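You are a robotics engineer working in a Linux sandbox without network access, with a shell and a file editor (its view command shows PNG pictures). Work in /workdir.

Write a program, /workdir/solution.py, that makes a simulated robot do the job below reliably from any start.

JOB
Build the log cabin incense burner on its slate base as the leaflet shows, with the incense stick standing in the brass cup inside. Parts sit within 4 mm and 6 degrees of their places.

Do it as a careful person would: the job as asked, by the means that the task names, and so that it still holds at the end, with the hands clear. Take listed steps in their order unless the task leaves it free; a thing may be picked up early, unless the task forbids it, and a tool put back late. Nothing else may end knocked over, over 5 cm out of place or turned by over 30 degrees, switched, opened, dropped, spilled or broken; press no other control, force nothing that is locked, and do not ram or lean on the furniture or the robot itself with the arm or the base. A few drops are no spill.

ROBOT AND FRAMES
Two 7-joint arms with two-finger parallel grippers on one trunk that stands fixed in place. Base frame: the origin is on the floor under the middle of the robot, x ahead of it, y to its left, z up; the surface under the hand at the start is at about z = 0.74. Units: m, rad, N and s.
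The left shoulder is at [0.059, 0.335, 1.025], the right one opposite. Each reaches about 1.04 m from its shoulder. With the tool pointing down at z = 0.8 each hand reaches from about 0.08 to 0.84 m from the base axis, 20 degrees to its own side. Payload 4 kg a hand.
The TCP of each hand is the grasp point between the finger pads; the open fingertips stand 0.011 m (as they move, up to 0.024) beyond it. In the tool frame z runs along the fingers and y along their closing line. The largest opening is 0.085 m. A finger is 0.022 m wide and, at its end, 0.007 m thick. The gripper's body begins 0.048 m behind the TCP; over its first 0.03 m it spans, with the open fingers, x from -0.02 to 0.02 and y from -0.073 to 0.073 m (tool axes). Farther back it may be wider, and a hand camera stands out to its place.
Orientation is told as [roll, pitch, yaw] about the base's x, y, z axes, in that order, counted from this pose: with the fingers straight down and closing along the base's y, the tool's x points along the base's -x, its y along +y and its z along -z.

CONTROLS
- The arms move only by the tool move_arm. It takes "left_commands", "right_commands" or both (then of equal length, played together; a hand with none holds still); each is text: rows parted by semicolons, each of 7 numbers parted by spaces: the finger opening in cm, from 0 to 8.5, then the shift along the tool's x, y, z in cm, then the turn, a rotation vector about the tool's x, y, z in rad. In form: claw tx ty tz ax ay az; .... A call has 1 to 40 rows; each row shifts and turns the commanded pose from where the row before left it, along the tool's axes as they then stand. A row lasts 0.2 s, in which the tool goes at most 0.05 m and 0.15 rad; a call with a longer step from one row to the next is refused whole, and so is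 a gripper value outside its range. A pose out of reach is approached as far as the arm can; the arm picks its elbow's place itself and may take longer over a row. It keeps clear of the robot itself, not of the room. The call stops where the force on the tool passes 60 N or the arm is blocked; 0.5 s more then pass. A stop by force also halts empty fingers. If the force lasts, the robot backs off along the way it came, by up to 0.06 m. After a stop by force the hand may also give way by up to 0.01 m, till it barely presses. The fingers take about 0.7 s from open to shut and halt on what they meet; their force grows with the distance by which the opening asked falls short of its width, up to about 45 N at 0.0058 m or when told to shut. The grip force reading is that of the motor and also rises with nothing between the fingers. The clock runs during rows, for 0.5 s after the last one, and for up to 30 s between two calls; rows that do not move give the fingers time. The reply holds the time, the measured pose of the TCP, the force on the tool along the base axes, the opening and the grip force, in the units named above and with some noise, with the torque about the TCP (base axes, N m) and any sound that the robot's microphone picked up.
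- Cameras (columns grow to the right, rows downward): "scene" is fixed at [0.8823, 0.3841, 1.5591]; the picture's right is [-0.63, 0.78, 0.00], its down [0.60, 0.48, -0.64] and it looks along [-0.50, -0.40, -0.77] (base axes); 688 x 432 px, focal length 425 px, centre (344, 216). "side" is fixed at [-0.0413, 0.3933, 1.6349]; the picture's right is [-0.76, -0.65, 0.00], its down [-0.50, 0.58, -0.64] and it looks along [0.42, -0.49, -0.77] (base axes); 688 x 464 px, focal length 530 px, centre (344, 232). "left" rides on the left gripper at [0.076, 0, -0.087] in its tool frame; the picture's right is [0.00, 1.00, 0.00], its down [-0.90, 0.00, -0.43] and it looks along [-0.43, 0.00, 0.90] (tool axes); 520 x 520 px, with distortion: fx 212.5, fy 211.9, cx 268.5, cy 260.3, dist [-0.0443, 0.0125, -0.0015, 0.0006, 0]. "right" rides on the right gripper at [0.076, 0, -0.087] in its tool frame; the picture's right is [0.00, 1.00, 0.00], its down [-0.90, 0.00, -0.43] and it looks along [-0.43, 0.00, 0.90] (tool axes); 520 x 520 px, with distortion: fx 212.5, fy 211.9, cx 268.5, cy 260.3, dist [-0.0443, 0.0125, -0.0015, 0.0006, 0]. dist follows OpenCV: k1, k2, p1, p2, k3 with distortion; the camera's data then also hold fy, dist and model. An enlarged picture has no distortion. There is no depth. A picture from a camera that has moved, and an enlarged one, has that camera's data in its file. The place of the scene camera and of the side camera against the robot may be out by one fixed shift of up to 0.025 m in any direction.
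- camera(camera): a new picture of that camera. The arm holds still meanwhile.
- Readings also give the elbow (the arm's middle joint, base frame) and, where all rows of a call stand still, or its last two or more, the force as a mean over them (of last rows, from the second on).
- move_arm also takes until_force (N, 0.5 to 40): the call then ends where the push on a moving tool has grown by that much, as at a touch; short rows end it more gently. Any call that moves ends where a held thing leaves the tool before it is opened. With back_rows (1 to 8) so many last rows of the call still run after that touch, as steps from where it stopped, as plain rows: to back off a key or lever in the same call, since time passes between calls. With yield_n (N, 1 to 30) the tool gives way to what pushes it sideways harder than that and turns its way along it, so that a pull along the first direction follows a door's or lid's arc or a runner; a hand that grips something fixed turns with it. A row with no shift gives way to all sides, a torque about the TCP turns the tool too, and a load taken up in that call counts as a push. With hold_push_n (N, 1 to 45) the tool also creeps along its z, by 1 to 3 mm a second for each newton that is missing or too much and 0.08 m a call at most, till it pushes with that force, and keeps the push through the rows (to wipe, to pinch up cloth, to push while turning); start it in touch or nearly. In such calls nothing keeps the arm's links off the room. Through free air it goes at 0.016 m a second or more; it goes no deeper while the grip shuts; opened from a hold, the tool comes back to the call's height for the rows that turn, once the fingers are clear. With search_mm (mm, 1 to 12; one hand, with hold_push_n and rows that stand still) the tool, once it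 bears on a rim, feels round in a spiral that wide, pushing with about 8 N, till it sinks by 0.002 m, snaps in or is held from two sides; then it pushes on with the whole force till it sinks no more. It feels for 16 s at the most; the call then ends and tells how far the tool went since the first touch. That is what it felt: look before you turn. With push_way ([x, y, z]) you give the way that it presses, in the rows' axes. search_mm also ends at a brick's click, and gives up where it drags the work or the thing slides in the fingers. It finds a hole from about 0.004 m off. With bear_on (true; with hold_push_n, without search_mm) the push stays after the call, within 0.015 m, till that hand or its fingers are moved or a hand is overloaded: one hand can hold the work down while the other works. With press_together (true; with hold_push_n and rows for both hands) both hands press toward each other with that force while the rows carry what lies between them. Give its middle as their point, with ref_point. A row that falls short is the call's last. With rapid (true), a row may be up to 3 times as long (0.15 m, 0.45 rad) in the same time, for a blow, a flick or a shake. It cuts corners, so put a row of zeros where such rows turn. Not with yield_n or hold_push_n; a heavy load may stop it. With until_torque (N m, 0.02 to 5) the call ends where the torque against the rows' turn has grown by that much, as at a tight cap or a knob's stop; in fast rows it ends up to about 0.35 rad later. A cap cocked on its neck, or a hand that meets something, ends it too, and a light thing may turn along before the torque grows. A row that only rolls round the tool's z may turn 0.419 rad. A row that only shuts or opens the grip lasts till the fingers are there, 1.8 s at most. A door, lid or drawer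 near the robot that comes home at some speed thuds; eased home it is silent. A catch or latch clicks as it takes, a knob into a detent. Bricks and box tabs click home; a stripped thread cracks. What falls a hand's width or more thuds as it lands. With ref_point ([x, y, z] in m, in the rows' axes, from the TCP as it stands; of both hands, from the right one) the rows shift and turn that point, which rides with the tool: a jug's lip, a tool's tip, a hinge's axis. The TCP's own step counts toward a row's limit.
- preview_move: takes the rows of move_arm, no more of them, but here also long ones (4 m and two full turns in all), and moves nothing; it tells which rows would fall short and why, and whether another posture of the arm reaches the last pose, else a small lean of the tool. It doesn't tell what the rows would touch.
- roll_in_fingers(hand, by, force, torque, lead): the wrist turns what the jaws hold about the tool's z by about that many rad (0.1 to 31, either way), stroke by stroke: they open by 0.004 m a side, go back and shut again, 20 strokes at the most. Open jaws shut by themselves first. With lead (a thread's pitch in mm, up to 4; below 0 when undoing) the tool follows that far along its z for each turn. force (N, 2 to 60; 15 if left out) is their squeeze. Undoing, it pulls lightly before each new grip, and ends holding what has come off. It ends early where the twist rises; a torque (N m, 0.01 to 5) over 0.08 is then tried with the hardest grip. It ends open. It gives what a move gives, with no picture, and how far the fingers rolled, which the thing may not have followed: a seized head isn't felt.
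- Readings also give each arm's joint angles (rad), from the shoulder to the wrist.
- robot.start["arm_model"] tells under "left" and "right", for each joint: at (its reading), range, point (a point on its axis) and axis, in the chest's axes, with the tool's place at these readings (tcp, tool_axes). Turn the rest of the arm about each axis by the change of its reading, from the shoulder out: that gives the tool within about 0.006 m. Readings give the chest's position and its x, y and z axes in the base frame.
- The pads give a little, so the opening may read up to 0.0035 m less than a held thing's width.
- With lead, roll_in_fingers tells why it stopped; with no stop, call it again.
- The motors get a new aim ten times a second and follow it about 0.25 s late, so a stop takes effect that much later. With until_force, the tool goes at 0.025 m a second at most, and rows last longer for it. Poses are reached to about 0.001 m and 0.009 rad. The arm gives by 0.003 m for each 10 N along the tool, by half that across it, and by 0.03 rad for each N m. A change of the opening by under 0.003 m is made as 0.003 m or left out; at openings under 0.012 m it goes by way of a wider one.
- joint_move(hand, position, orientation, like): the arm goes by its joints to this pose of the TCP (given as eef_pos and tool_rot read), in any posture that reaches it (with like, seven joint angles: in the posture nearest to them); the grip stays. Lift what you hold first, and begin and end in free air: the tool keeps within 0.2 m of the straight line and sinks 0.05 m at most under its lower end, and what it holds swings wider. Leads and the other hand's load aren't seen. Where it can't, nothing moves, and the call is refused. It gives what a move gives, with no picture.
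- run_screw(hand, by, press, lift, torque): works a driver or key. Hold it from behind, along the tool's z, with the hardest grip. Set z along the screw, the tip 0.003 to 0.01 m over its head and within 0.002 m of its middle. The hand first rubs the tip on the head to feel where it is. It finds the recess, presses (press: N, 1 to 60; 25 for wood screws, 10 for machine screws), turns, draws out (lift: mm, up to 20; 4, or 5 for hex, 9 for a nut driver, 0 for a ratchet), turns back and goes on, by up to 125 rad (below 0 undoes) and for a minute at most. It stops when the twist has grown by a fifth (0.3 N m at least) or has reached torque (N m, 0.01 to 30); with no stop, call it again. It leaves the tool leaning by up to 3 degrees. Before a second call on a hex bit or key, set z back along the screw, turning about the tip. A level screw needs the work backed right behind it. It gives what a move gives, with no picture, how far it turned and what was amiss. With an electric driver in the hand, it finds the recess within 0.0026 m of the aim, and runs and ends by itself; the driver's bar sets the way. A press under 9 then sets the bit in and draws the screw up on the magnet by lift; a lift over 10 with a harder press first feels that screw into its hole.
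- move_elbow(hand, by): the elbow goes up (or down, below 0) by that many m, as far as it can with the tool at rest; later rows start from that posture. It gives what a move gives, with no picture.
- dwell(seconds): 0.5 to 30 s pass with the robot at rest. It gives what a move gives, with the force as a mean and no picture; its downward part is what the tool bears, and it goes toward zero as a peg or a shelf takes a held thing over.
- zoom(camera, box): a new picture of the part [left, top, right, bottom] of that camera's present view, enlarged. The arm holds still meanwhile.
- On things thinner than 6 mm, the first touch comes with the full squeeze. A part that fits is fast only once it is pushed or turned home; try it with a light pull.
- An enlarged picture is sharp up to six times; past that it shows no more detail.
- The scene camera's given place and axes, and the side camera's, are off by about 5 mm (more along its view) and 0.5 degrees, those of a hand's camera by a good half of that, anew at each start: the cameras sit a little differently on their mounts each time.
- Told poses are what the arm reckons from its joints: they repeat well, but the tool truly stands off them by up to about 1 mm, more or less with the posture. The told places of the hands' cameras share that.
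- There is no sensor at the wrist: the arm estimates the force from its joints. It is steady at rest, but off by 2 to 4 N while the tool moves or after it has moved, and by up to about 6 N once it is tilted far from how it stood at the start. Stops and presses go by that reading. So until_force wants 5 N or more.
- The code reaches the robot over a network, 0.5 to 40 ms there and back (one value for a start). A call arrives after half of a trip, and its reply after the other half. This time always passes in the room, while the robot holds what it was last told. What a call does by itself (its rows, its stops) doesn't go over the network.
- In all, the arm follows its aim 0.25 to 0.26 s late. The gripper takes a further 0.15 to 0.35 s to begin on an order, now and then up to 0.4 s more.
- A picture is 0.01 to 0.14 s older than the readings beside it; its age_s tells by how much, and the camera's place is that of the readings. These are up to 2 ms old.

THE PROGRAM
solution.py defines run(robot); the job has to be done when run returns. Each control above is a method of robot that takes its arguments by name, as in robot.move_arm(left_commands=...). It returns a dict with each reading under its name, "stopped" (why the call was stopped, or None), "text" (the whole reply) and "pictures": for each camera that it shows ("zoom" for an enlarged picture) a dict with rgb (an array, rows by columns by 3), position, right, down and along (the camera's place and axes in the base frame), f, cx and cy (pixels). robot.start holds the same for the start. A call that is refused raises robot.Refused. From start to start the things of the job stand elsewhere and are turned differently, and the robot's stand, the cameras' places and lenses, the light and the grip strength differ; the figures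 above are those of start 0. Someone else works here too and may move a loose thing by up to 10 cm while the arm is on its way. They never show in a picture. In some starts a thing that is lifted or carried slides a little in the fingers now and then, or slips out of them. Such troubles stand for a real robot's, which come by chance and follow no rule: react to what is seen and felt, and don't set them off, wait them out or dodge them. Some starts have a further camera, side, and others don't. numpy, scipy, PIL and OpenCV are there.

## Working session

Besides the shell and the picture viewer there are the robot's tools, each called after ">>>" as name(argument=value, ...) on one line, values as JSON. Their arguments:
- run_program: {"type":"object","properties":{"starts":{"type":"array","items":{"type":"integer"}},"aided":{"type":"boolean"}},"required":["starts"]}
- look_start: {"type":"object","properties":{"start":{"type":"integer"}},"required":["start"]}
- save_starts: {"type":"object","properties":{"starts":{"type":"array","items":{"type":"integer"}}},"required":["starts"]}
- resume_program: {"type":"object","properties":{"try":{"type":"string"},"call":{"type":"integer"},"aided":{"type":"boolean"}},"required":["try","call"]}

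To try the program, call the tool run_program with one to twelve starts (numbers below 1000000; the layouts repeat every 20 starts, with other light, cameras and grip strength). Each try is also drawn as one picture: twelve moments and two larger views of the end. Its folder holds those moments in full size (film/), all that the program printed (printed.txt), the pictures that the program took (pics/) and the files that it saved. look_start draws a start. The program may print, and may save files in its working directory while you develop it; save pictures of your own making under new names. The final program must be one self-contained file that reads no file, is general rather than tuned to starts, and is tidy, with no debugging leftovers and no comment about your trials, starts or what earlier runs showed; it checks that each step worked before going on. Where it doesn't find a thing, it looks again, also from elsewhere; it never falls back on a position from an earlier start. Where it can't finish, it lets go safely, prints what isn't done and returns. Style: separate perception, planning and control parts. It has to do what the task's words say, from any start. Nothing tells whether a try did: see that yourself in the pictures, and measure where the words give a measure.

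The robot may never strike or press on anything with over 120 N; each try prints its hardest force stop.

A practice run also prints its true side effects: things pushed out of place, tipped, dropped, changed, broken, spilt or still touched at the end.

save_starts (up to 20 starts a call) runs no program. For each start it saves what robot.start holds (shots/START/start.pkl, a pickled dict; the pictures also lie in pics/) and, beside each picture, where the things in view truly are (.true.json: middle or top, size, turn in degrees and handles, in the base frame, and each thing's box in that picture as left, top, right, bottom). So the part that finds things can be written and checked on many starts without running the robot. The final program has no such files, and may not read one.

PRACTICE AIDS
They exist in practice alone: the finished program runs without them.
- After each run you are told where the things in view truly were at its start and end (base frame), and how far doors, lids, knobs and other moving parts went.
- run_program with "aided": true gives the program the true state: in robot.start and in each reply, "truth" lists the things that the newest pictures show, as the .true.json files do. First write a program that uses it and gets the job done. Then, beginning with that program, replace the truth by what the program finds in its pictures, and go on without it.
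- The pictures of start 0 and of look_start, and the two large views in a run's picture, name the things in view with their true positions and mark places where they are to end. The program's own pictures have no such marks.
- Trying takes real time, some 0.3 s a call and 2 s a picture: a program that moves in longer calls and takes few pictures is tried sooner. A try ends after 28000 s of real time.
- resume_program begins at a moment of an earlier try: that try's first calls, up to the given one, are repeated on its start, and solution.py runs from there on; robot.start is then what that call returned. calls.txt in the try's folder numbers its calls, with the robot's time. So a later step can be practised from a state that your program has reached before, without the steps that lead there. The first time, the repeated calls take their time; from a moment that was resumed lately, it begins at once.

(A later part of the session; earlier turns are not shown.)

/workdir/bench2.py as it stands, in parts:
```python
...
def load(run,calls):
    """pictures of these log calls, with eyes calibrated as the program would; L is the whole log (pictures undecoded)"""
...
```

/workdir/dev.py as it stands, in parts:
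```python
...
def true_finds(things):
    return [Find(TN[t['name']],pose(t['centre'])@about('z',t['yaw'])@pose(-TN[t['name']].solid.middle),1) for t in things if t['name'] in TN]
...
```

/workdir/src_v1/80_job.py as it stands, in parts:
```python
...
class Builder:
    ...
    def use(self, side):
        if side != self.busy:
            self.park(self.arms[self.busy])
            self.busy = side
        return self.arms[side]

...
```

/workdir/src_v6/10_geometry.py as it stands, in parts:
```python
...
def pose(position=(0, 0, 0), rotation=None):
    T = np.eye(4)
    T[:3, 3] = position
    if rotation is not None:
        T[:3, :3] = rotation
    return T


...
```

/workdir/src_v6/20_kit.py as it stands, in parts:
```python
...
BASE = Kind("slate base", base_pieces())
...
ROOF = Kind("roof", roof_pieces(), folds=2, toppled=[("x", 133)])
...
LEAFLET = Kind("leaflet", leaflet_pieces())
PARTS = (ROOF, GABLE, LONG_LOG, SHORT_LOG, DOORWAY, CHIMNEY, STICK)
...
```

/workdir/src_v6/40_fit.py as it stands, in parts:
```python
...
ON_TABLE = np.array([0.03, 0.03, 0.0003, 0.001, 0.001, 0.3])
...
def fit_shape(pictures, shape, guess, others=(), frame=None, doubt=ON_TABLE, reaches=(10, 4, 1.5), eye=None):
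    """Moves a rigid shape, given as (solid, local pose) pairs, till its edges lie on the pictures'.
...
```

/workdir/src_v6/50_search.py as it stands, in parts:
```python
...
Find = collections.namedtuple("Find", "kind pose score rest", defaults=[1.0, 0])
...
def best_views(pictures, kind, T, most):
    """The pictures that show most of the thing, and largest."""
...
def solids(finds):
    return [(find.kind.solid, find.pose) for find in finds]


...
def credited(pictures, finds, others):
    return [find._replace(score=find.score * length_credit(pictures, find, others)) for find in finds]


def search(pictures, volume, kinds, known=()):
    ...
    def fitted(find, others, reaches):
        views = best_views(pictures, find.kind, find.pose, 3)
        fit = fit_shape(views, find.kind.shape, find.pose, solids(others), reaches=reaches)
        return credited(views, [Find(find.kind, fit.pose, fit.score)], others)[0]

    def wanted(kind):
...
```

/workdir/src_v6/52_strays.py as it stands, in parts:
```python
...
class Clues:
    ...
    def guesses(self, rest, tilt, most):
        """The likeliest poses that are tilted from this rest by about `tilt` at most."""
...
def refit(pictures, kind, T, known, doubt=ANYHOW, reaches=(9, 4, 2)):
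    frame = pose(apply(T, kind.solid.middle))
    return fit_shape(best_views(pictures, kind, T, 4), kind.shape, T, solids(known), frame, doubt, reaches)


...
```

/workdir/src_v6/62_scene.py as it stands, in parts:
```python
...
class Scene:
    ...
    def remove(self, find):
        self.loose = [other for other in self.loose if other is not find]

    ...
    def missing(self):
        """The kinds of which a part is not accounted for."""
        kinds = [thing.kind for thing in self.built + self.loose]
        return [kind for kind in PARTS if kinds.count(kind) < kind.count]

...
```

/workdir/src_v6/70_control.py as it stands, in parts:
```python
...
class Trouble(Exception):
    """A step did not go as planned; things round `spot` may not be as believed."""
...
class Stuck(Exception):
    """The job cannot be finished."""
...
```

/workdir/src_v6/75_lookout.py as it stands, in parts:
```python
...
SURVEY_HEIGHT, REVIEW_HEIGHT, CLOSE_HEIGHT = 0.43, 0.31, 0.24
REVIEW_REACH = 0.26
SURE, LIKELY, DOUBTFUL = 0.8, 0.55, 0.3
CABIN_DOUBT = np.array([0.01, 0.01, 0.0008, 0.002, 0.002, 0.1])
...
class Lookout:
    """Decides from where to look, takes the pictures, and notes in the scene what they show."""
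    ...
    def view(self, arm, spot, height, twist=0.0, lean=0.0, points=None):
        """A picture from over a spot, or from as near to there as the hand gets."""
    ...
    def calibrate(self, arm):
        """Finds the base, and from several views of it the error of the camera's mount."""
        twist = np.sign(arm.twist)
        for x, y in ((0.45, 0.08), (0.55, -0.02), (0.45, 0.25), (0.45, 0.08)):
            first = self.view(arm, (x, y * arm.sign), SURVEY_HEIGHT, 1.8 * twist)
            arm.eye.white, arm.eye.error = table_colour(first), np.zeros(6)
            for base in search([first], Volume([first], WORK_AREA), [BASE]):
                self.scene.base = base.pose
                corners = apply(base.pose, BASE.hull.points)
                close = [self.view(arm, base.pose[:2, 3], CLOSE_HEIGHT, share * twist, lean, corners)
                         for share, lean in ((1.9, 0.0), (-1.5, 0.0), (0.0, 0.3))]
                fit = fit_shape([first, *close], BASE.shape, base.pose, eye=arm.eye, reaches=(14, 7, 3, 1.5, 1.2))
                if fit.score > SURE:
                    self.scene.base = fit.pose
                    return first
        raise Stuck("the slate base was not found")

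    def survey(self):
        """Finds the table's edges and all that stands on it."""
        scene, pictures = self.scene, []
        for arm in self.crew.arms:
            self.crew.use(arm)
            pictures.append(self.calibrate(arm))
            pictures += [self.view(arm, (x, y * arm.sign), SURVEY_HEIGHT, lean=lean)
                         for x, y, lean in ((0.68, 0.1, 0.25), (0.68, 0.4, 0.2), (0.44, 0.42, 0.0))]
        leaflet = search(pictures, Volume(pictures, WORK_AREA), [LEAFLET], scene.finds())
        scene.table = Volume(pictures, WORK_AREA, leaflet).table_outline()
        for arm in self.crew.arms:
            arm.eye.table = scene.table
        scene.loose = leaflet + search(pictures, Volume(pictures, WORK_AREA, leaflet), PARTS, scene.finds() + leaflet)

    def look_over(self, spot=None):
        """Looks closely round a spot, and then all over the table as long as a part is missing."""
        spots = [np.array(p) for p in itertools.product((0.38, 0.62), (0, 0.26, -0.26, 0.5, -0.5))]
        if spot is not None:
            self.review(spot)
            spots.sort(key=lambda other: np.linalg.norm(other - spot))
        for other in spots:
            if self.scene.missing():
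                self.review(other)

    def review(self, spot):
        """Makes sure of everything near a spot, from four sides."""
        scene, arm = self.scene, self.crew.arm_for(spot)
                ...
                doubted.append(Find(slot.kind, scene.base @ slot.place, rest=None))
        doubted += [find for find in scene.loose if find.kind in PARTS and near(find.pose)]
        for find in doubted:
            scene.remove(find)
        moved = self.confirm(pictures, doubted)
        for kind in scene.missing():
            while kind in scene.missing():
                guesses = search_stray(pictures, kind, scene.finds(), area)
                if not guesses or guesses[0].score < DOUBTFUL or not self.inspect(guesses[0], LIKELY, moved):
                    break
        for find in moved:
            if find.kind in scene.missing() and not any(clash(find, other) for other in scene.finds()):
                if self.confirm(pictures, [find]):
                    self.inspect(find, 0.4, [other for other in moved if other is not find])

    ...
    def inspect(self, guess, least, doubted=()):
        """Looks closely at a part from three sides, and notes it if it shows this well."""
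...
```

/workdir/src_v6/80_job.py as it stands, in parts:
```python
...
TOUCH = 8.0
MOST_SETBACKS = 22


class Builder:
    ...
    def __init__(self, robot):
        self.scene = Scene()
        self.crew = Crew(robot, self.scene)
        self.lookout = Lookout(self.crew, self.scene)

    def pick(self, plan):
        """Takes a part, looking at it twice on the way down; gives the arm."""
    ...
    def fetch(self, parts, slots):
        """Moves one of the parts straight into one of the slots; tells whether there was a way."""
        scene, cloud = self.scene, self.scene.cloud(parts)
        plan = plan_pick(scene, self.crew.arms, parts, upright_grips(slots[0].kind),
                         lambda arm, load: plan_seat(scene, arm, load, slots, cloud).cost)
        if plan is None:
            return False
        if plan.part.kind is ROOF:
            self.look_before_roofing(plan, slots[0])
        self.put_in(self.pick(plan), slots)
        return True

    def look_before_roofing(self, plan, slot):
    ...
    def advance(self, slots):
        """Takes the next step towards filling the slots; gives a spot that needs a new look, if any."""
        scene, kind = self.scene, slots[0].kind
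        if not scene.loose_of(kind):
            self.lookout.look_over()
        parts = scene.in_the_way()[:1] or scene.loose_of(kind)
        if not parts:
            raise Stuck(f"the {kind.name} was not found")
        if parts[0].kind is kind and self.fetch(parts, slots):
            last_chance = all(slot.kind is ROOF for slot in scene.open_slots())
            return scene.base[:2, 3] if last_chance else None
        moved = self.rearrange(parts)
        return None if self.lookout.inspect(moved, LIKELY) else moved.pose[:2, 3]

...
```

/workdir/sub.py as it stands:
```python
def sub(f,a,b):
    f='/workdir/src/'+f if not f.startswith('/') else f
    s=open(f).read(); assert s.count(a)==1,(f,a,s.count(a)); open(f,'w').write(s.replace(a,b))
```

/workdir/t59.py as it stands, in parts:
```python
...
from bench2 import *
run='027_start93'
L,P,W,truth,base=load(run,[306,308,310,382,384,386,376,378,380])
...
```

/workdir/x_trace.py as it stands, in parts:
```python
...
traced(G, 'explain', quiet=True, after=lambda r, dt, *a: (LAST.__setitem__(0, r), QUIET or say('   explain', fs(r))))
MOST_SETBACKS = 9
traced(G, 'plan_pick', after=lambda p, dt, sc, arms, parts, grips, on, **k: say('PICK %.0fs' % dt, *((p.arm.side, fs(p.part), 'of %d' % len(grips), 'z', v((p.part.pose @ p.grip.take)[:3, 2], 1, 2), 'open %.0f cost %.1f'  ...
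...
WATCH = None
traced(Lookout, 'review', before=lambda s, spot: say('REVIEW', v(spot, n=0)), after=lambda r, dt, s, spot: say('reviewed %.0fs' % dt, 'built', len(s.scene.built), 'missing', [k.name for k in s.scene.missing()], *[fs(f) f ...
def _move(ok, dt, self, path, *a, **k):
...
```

View /tmp/m.png

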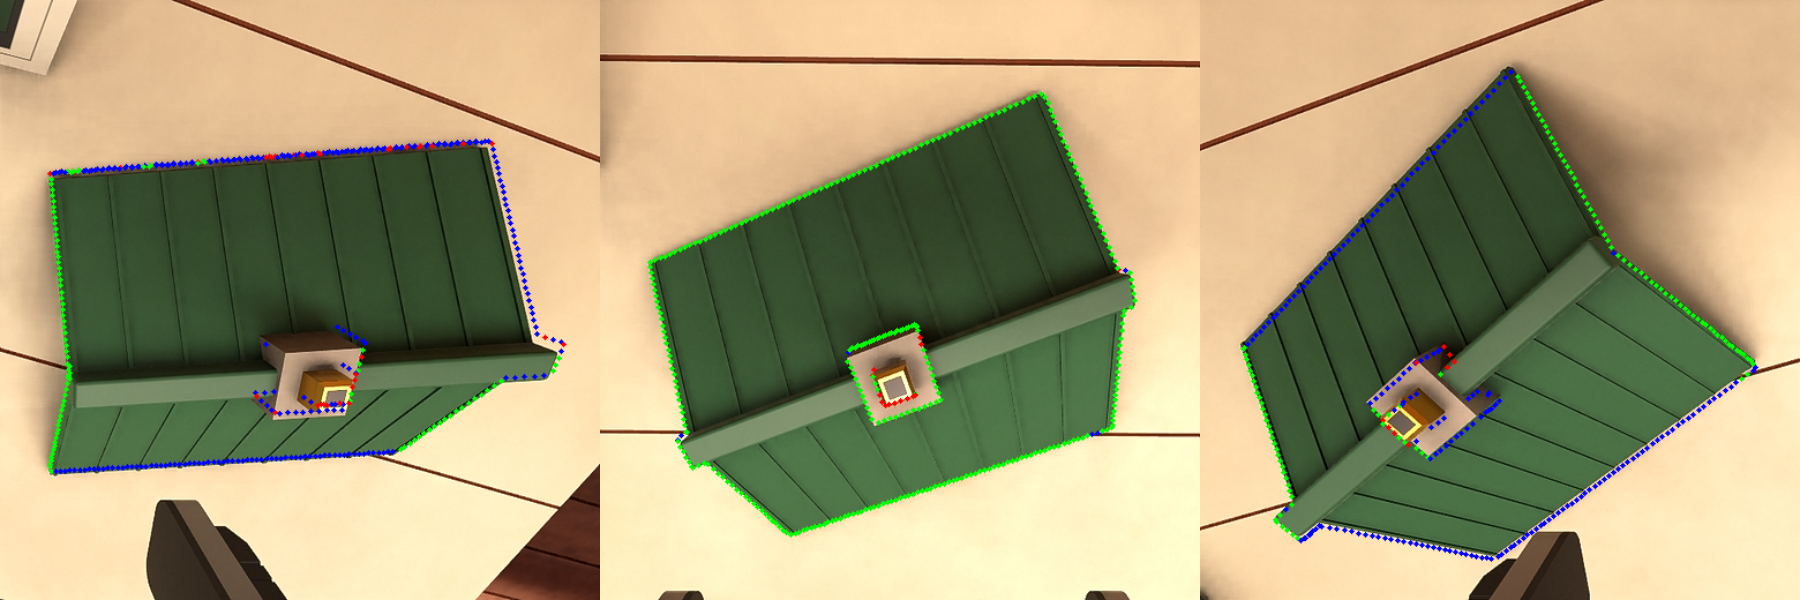

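```bash
cd /workdir; export OMP_NUM_THREADS=1; cat > t60.py <<'E'
import sys
from bench2 import *
for run in sys.argv[1:]:
    extra=[306,308,310] if run=='027_start93' else []
    L,P,W,truth,base=load(run,extra)
    parts=[t for t in truth if t.kind in PARTS]; leaf=[t for t in truth if t.kind is LEAFLET]
    def report(tag):
        sc=[]
        for t in parts:
            sc.append(fit_shape(best_views(W,t.kind,t.pose,3),t.kind.shape,t.pose,solids([o for o in truth if o is not t]),reaches=(4,2.5)).score)
        s=' '.join('%s th%5.1f z%4.1f'%(s[0],(e.mount[:3,:3]@e.error[3:])[2]*1000,(e.mount[:3,:3]@e.error[:3])[2]*1000) for s,e in eyes.items())
        r=''
        if extra:
            ps=[P[c] for c in extra]; tr=[t for t in true_finds(ps[0].truth) if t.kind is ROOF][0]; r='roof %.2f'%refit(ps,ROOF,tr.pose,[],ON_TABLE,(8,3,1.5)).score
        print(run,tag,s,'mean %.3f min %.2f'%(np.mean(sc),min(sc)),r,yaws,flush=True)
    eyes={p.side:p.eye for p in W}; yaws=[]
    for s,e in eyes.items():
        mine=[p for p in P.values() if p.side==s][:7]
        f=fit_shape(mine[:4],BASE.shape,base.pose,eye=e,reaches=(3,1.5,1.2)); yaws.append(round(np.arctan2(f.pose[1,0],f.pose[0,0])*1000,1))
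    report('4 views'); yaws=[]
    for s,e in eyes.items():
        mine=[p for p in P.values() if p.side==s][:7]
        f=fit_shape(mine,BASE.shape,base.pose,eye=e,reaches=(7,3,1.5,1.2)); yaws.append(round(np.arctan2(f.pose[1,0],f.pose[0,0])*1000,1))
    report('7 views')
E
(python t60.py 027_start{93,81,84,86,88,89} > /tmp/a.txt 2>&1 &  python t60.py 027_start9{0,1,2,4,6,8} > /tmp/b.txt 2>&1; wait); cat /tmp/a.txt /tmp/b.txt | sed 's/np.float64//g'
```

```text
027_start93 4 views l th  5.7 z-0.2 r th  8.6 z 1.6 mean 0.790 min 0.57 roof 0.55 [(-1578.1), (-1584.4)]
027_start93 7 views l th -2.2 z-0.5 r th -1.5 z 2.1 mean 0.870 min 0.70 roof 0.92 [(-1570.7), (-1575.0)]
027_start81 4 views l th  1.7 z 2.9 r th -6.0 z-0.8 mean 0.843 min 0.58  [(-2969.1), (-2964.7)]
027_start81 7 views l th  1.5 z 2.9 r th  1.1 z-1.1 mean 0.877 min 0.75  [(-2968.7), (-2971.9)]
027_start84 4 views l th  7.9 z-2.1 r th -3.9 z-1.2 mean 0.816 min 0.64  [(-1335.1), (-1328.2)]
027_start84 7 views l th  5.9 z-2.1 r th -0.7 z-1.8 mean 0.841 min 0.62  [(-1333.1), (-1331.0)]
027_start86 4 views l th  4.1 z 3.1 r th  1.4 z-2.7 mean 0.826 min 0.63  [(218.6), (218.5)]
027_start86 7 views l th  3.5 z 3.2 r th  1.5 z-2.7 mean 0.831 min 0.61  [(218.9), (218.6)]
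027_start88 4 views l th  2.0 z 2.1 r th -3.4 z 2.3 mean 0.893 min 0.79  [(-1557.9), (-1553.1)]
027_start88 7 views l th  1.1 z 2.1 r th -1.1 z 2.3 mean 0.889 min 0.79  [(-1556.8), (-1555.6)]
027_start89 4 views l th  0.3 z 1.6 r th  1.1 z 0.0 mean 0.872 min 0.76  [(1471.1), (1471.6)]
027_start89 7 views l th -3.1 z 1.3 r th -0.4 z 0.0 mean 0.879 min 0.75  [(1474.3), (1473.4)]
027_start90 4 views l th  3.3 z 9.2 r th -2.2 z-2.3 mean 0.859 min 0.68  [(-1571.6), (-1571.3)]
027_start90 7 views l th  1.9 z 9.2 r th -1.5 z-2.2 mean 0.860 min 0.70  [(-1570.1), (-1572.0)]
027_start91 4 views l th -1.5 z-5.4 r th -2.6 z 1.8 mean 0.890 min 0.73  [(1516.2), (1516.7)]
027_start91 7 views l th -5.0 z-5.3 r th -4.8 z 2.0 mean 0.885 min 0.74  [(1520.1), (1518.9)]
027_start92 4 views l th  0.6 z 0.8 r th -0.7 z 5.8 mean 0.842 min 0.65  [(-1638.3), (-1637.0)]
027_start92 7 views l th  0.3 z 0.8 r th  2.8 z 5.7 mean 0.834 min 0.64  [(-1638.0), (-1640.3)]
027_start94 4 views l th  4.2 z 1.9 r th  2.0 z-0.5 mean 0.884 min 0.79  [(-1561.7), (-1562.8)]
027_start94 7 views l th  2.3 z 1.8 r th  2.9 z-0.7 mean 0.876 min 0.79  [(-1559.5), (-1563.7)]
027_start96 4 views l th  1.1 z-1.1 r th  0.7 z 0.7 mean 0.880 min 0.77  [(-263.7), (-263.5)]
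027_start96 7 views l th  1.8 z-1.0 r th -0.2 z 0.8 mean 0.875 min 0.77  [(-264.5), (-262.8)]
027_start98 4 views l th -1.6 z 3.1 r th  0.7 z 4.4 mean 0.851 min 0.69  [(-1570.0), (-1573.3)]
027_start98 7 views l th -2.3 z 3.1 r th  1.4 z 4.2 mean 0.846 min 0.70  [(-1570.0), (-1573.4)]
```

```bash
cd /workdir; cat > /tmp/e.py <<'E'
import sys; sys.path.insert(0,'/workdir')
from sub import sub
sub('75_lookout.py','''        """Finds the base, and from several views of it the error of the camera's mount."""''','''        """Finds the base, and from several views of it the error of the camera's mount; gives the views."""''')
sub('75_lookout.py','''                    return first
''','''                    return first, close
''')
sub('75_lookout.py','''        """Finds the table's edges and all that stands on it."""
        scene, pictures = self.scene, []
        for arm in self.crew.arms:
            self.crew.use(arm)
            pictures.append(self.calibrate(arm))
            pictures += [self.view(arm, (x, y * arm.sign), SURVEY_HEIGHT, lean=lean)
                         for x, y, lean in ((0.68, 0.1, 0.25), (0.68, 0.4, 0.2), (0.44, 0.42, 0.0))]
''','''        """Finds the table's edges and all that stands on it. The base, seen from aside on the way, also
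        tells how each camera is turned about the vertical."""
        scene, pictures = self.scene, []
        for arm in self.crew.arms:
            first, close = self.calibrate(self.crew.use(arm))
            wide = [first] + [self.view(arm, (x, y * arm.sign), SURVEY_HEIGHT, lean=lean)
                              for x, y, lean in ((0.68, 0.1, 0.25), (0.68, 0.4, 0.2), (0.44, 0.42, 0.0))]
            scene.base = fit_shape(wide + close, BASE.shape, scene.base, eye=arm.eye, reaches=(7, 3, 1.5, 1.2)).pose
            pictures += wide
''')
sub('75_lookout.py','SURE, LIKELY, DOUBTFUL = 0.8, 0.55, 0.3','SURE, LIKELY, POSSIBLE, DOUBTFUL = 0.8, 0.55, 0.4, 0.3')
sub('75_lookout.py','''    def look_over(self, spot=None):
        """Looks closely round a spot, and then all over the table as long as a part is missing."""''','''    def look_over(self, spot=None, least=LIKELY):
        """Looks closely round a spot, and then all over the table as long as a part is missing."""''')
sub('75_lookout.py','''            self.review(spot)
''','''            self.review(spot, least)
''')
sub('75_lookout.py','''                self.review(other)

    def review(self, spot):
        """Makes sure of everything near a spot, from four sides."""''','''                self.review(other, least)

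    def review(self, spot, least):
        """Makes sure of everything near a spot, from four sides; a missing part has to show this well."""''')
sub('75_lookout.py','self.inspect(guesses[0], LIKELY, moved)','self.inspect(guesses[0], least, moved)')
sub('75_lookout.py','self.inspect(find, 0.4, [','self.inspect(find, POSSIBLE, [')
sub('80_job.py','''            self.lookout.look_over()
        parts =''','''            self.lookout.look_over(least=POSSIBLE)
        parts =''')
sub('80_job.py','''        if plan is None:
            raise Stuck(f"there is no way to take the {kind.name}")
''','''        if plan is None:
            self.dead_ends += 1
            if self.dead_ends > MOST_DEAD_ENDS:
                raise Stuck(f"there is no way to take the {kind.name}")
            scene.remove(parts[0])
            raise Trouble(f"the {kind.name} cannot be taken as it seems to lie", parts[0].pose[:3, 3])
''')
sub('80_job.py','MOST_SETBACKS = 22\n','MOST_SETBACKS, MOST_DEAD_ENDS = 22, 2\n')
sub('80_job.py','''        self.lookout = Lookout(self.crew, self.scene)
''','''        self.lookout = Lookout(self.crew, self.scene)
        self.dead_ends = 0
''')
sub('50_search.py','''        return credited(views, [Find(find.kind, fit.pose, fit.score)], others)[0]
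''','''        lone_witness = len(views) == 1 < len(pictures)
        return credited(views, [Find(find.kind, fit.pose, fit.score * (0.7 if lone_witness else 1))], others)[0]
''')
E
python /tmp/e.py; sed -i "s/traced(Lookout, 'review', before=lambda s, spot: say('REVIEW', v(spot, n=0)), after=lambda r, dt, s, spot:/traced(Lookout, 'review', before=lambda s, spot, least: say('REVIEW', v(spot, n=0), least), after=lambda r, dt, s, spot, least:/" x_trace.py; awk 'length>120' src/*.py; cat build.sh; cat devtail.py; ./build.sh x_trace.py; export OMP_NUM_THREADS=1; timeout 560 python mock.py 3 | tail -5
```

```text
#!/bin/bash
# build.sh            -> final program;  build.sh x.py -> dev program with logging wrapper and x.py's overrides
cd /workdir
if [ -z "$1" ]; then cat src/*.py > solution.py; else (cat src/*.py | sed 's/^def run(robot)/def main(robot)/'; cat devtail.py; echo; cat "$@") > solution.py; fi
python3 -c "import ast;ast.parse(open('solution.py').read())" && wc -l solution.py


# ---- development wrapper ----
import pickle, time, json
class Logged:
    def __init__(self, robot):
        self._r = robot; self.Refused = robot.Refused; self.start = robot.start; self.log = []; self.truth = robot.start.get('truth')
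        self.add('start', {}, robot.start); self.t0 = time.time(); self.now = 0
    def add(self, name, kw, r):
        c = dict(r); c['pictures'] = {k: {**p, 'rgb': cv2.imencode('.png', np.asarray(p['rgb']), [cv2.IMWRITE_PNG_COMPRESSION, 1])[1]} for k, p in r.get('pictures', {}).items()}
        self.log.append((name, kw, c))
        if r.get('truth') is not None: self.truth = r['truth']
        self.now = r.get('time_s', getattr(self, 'now', 0))
    def __getattr__(self, name):
        def call(**kw):
            r = getattr(self._r, name)(**kw); self.add(name, kw, r); return r
        return call
def run(robot):
    global LOG
    LOG = Logged(robot)
    try: main(LOG)
    finally:
        pickle.dump(LOG.log, open('log.pkl', 'wb')); print('END t=%.0f real=%.0f cpu=%.0f calls=%d' % (LOG.now, time.time() - LOG.t0, time.process_time(), len(LOG.log) - 1))
2246 solution.py
placed gable err 0.6 0.9
placed roof err 0.5 0.1
placed chimney err 0.5 0.2
the cabin is built
END t=342 real=190 cpu=191 calls=315
```

```bash
cd /workdir; sed -i 's/^MOST_SETBACKS = 9$//' x_trace.py; ./build.sh x_trace.py; rm -rf src_v7; cp -r src src_v7; df -h /workdir | tail -1; du -sh runs
```

```text
2246 solution.py
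/dev/vda        252G   12G   70G  14% /
9.2G	runs
```

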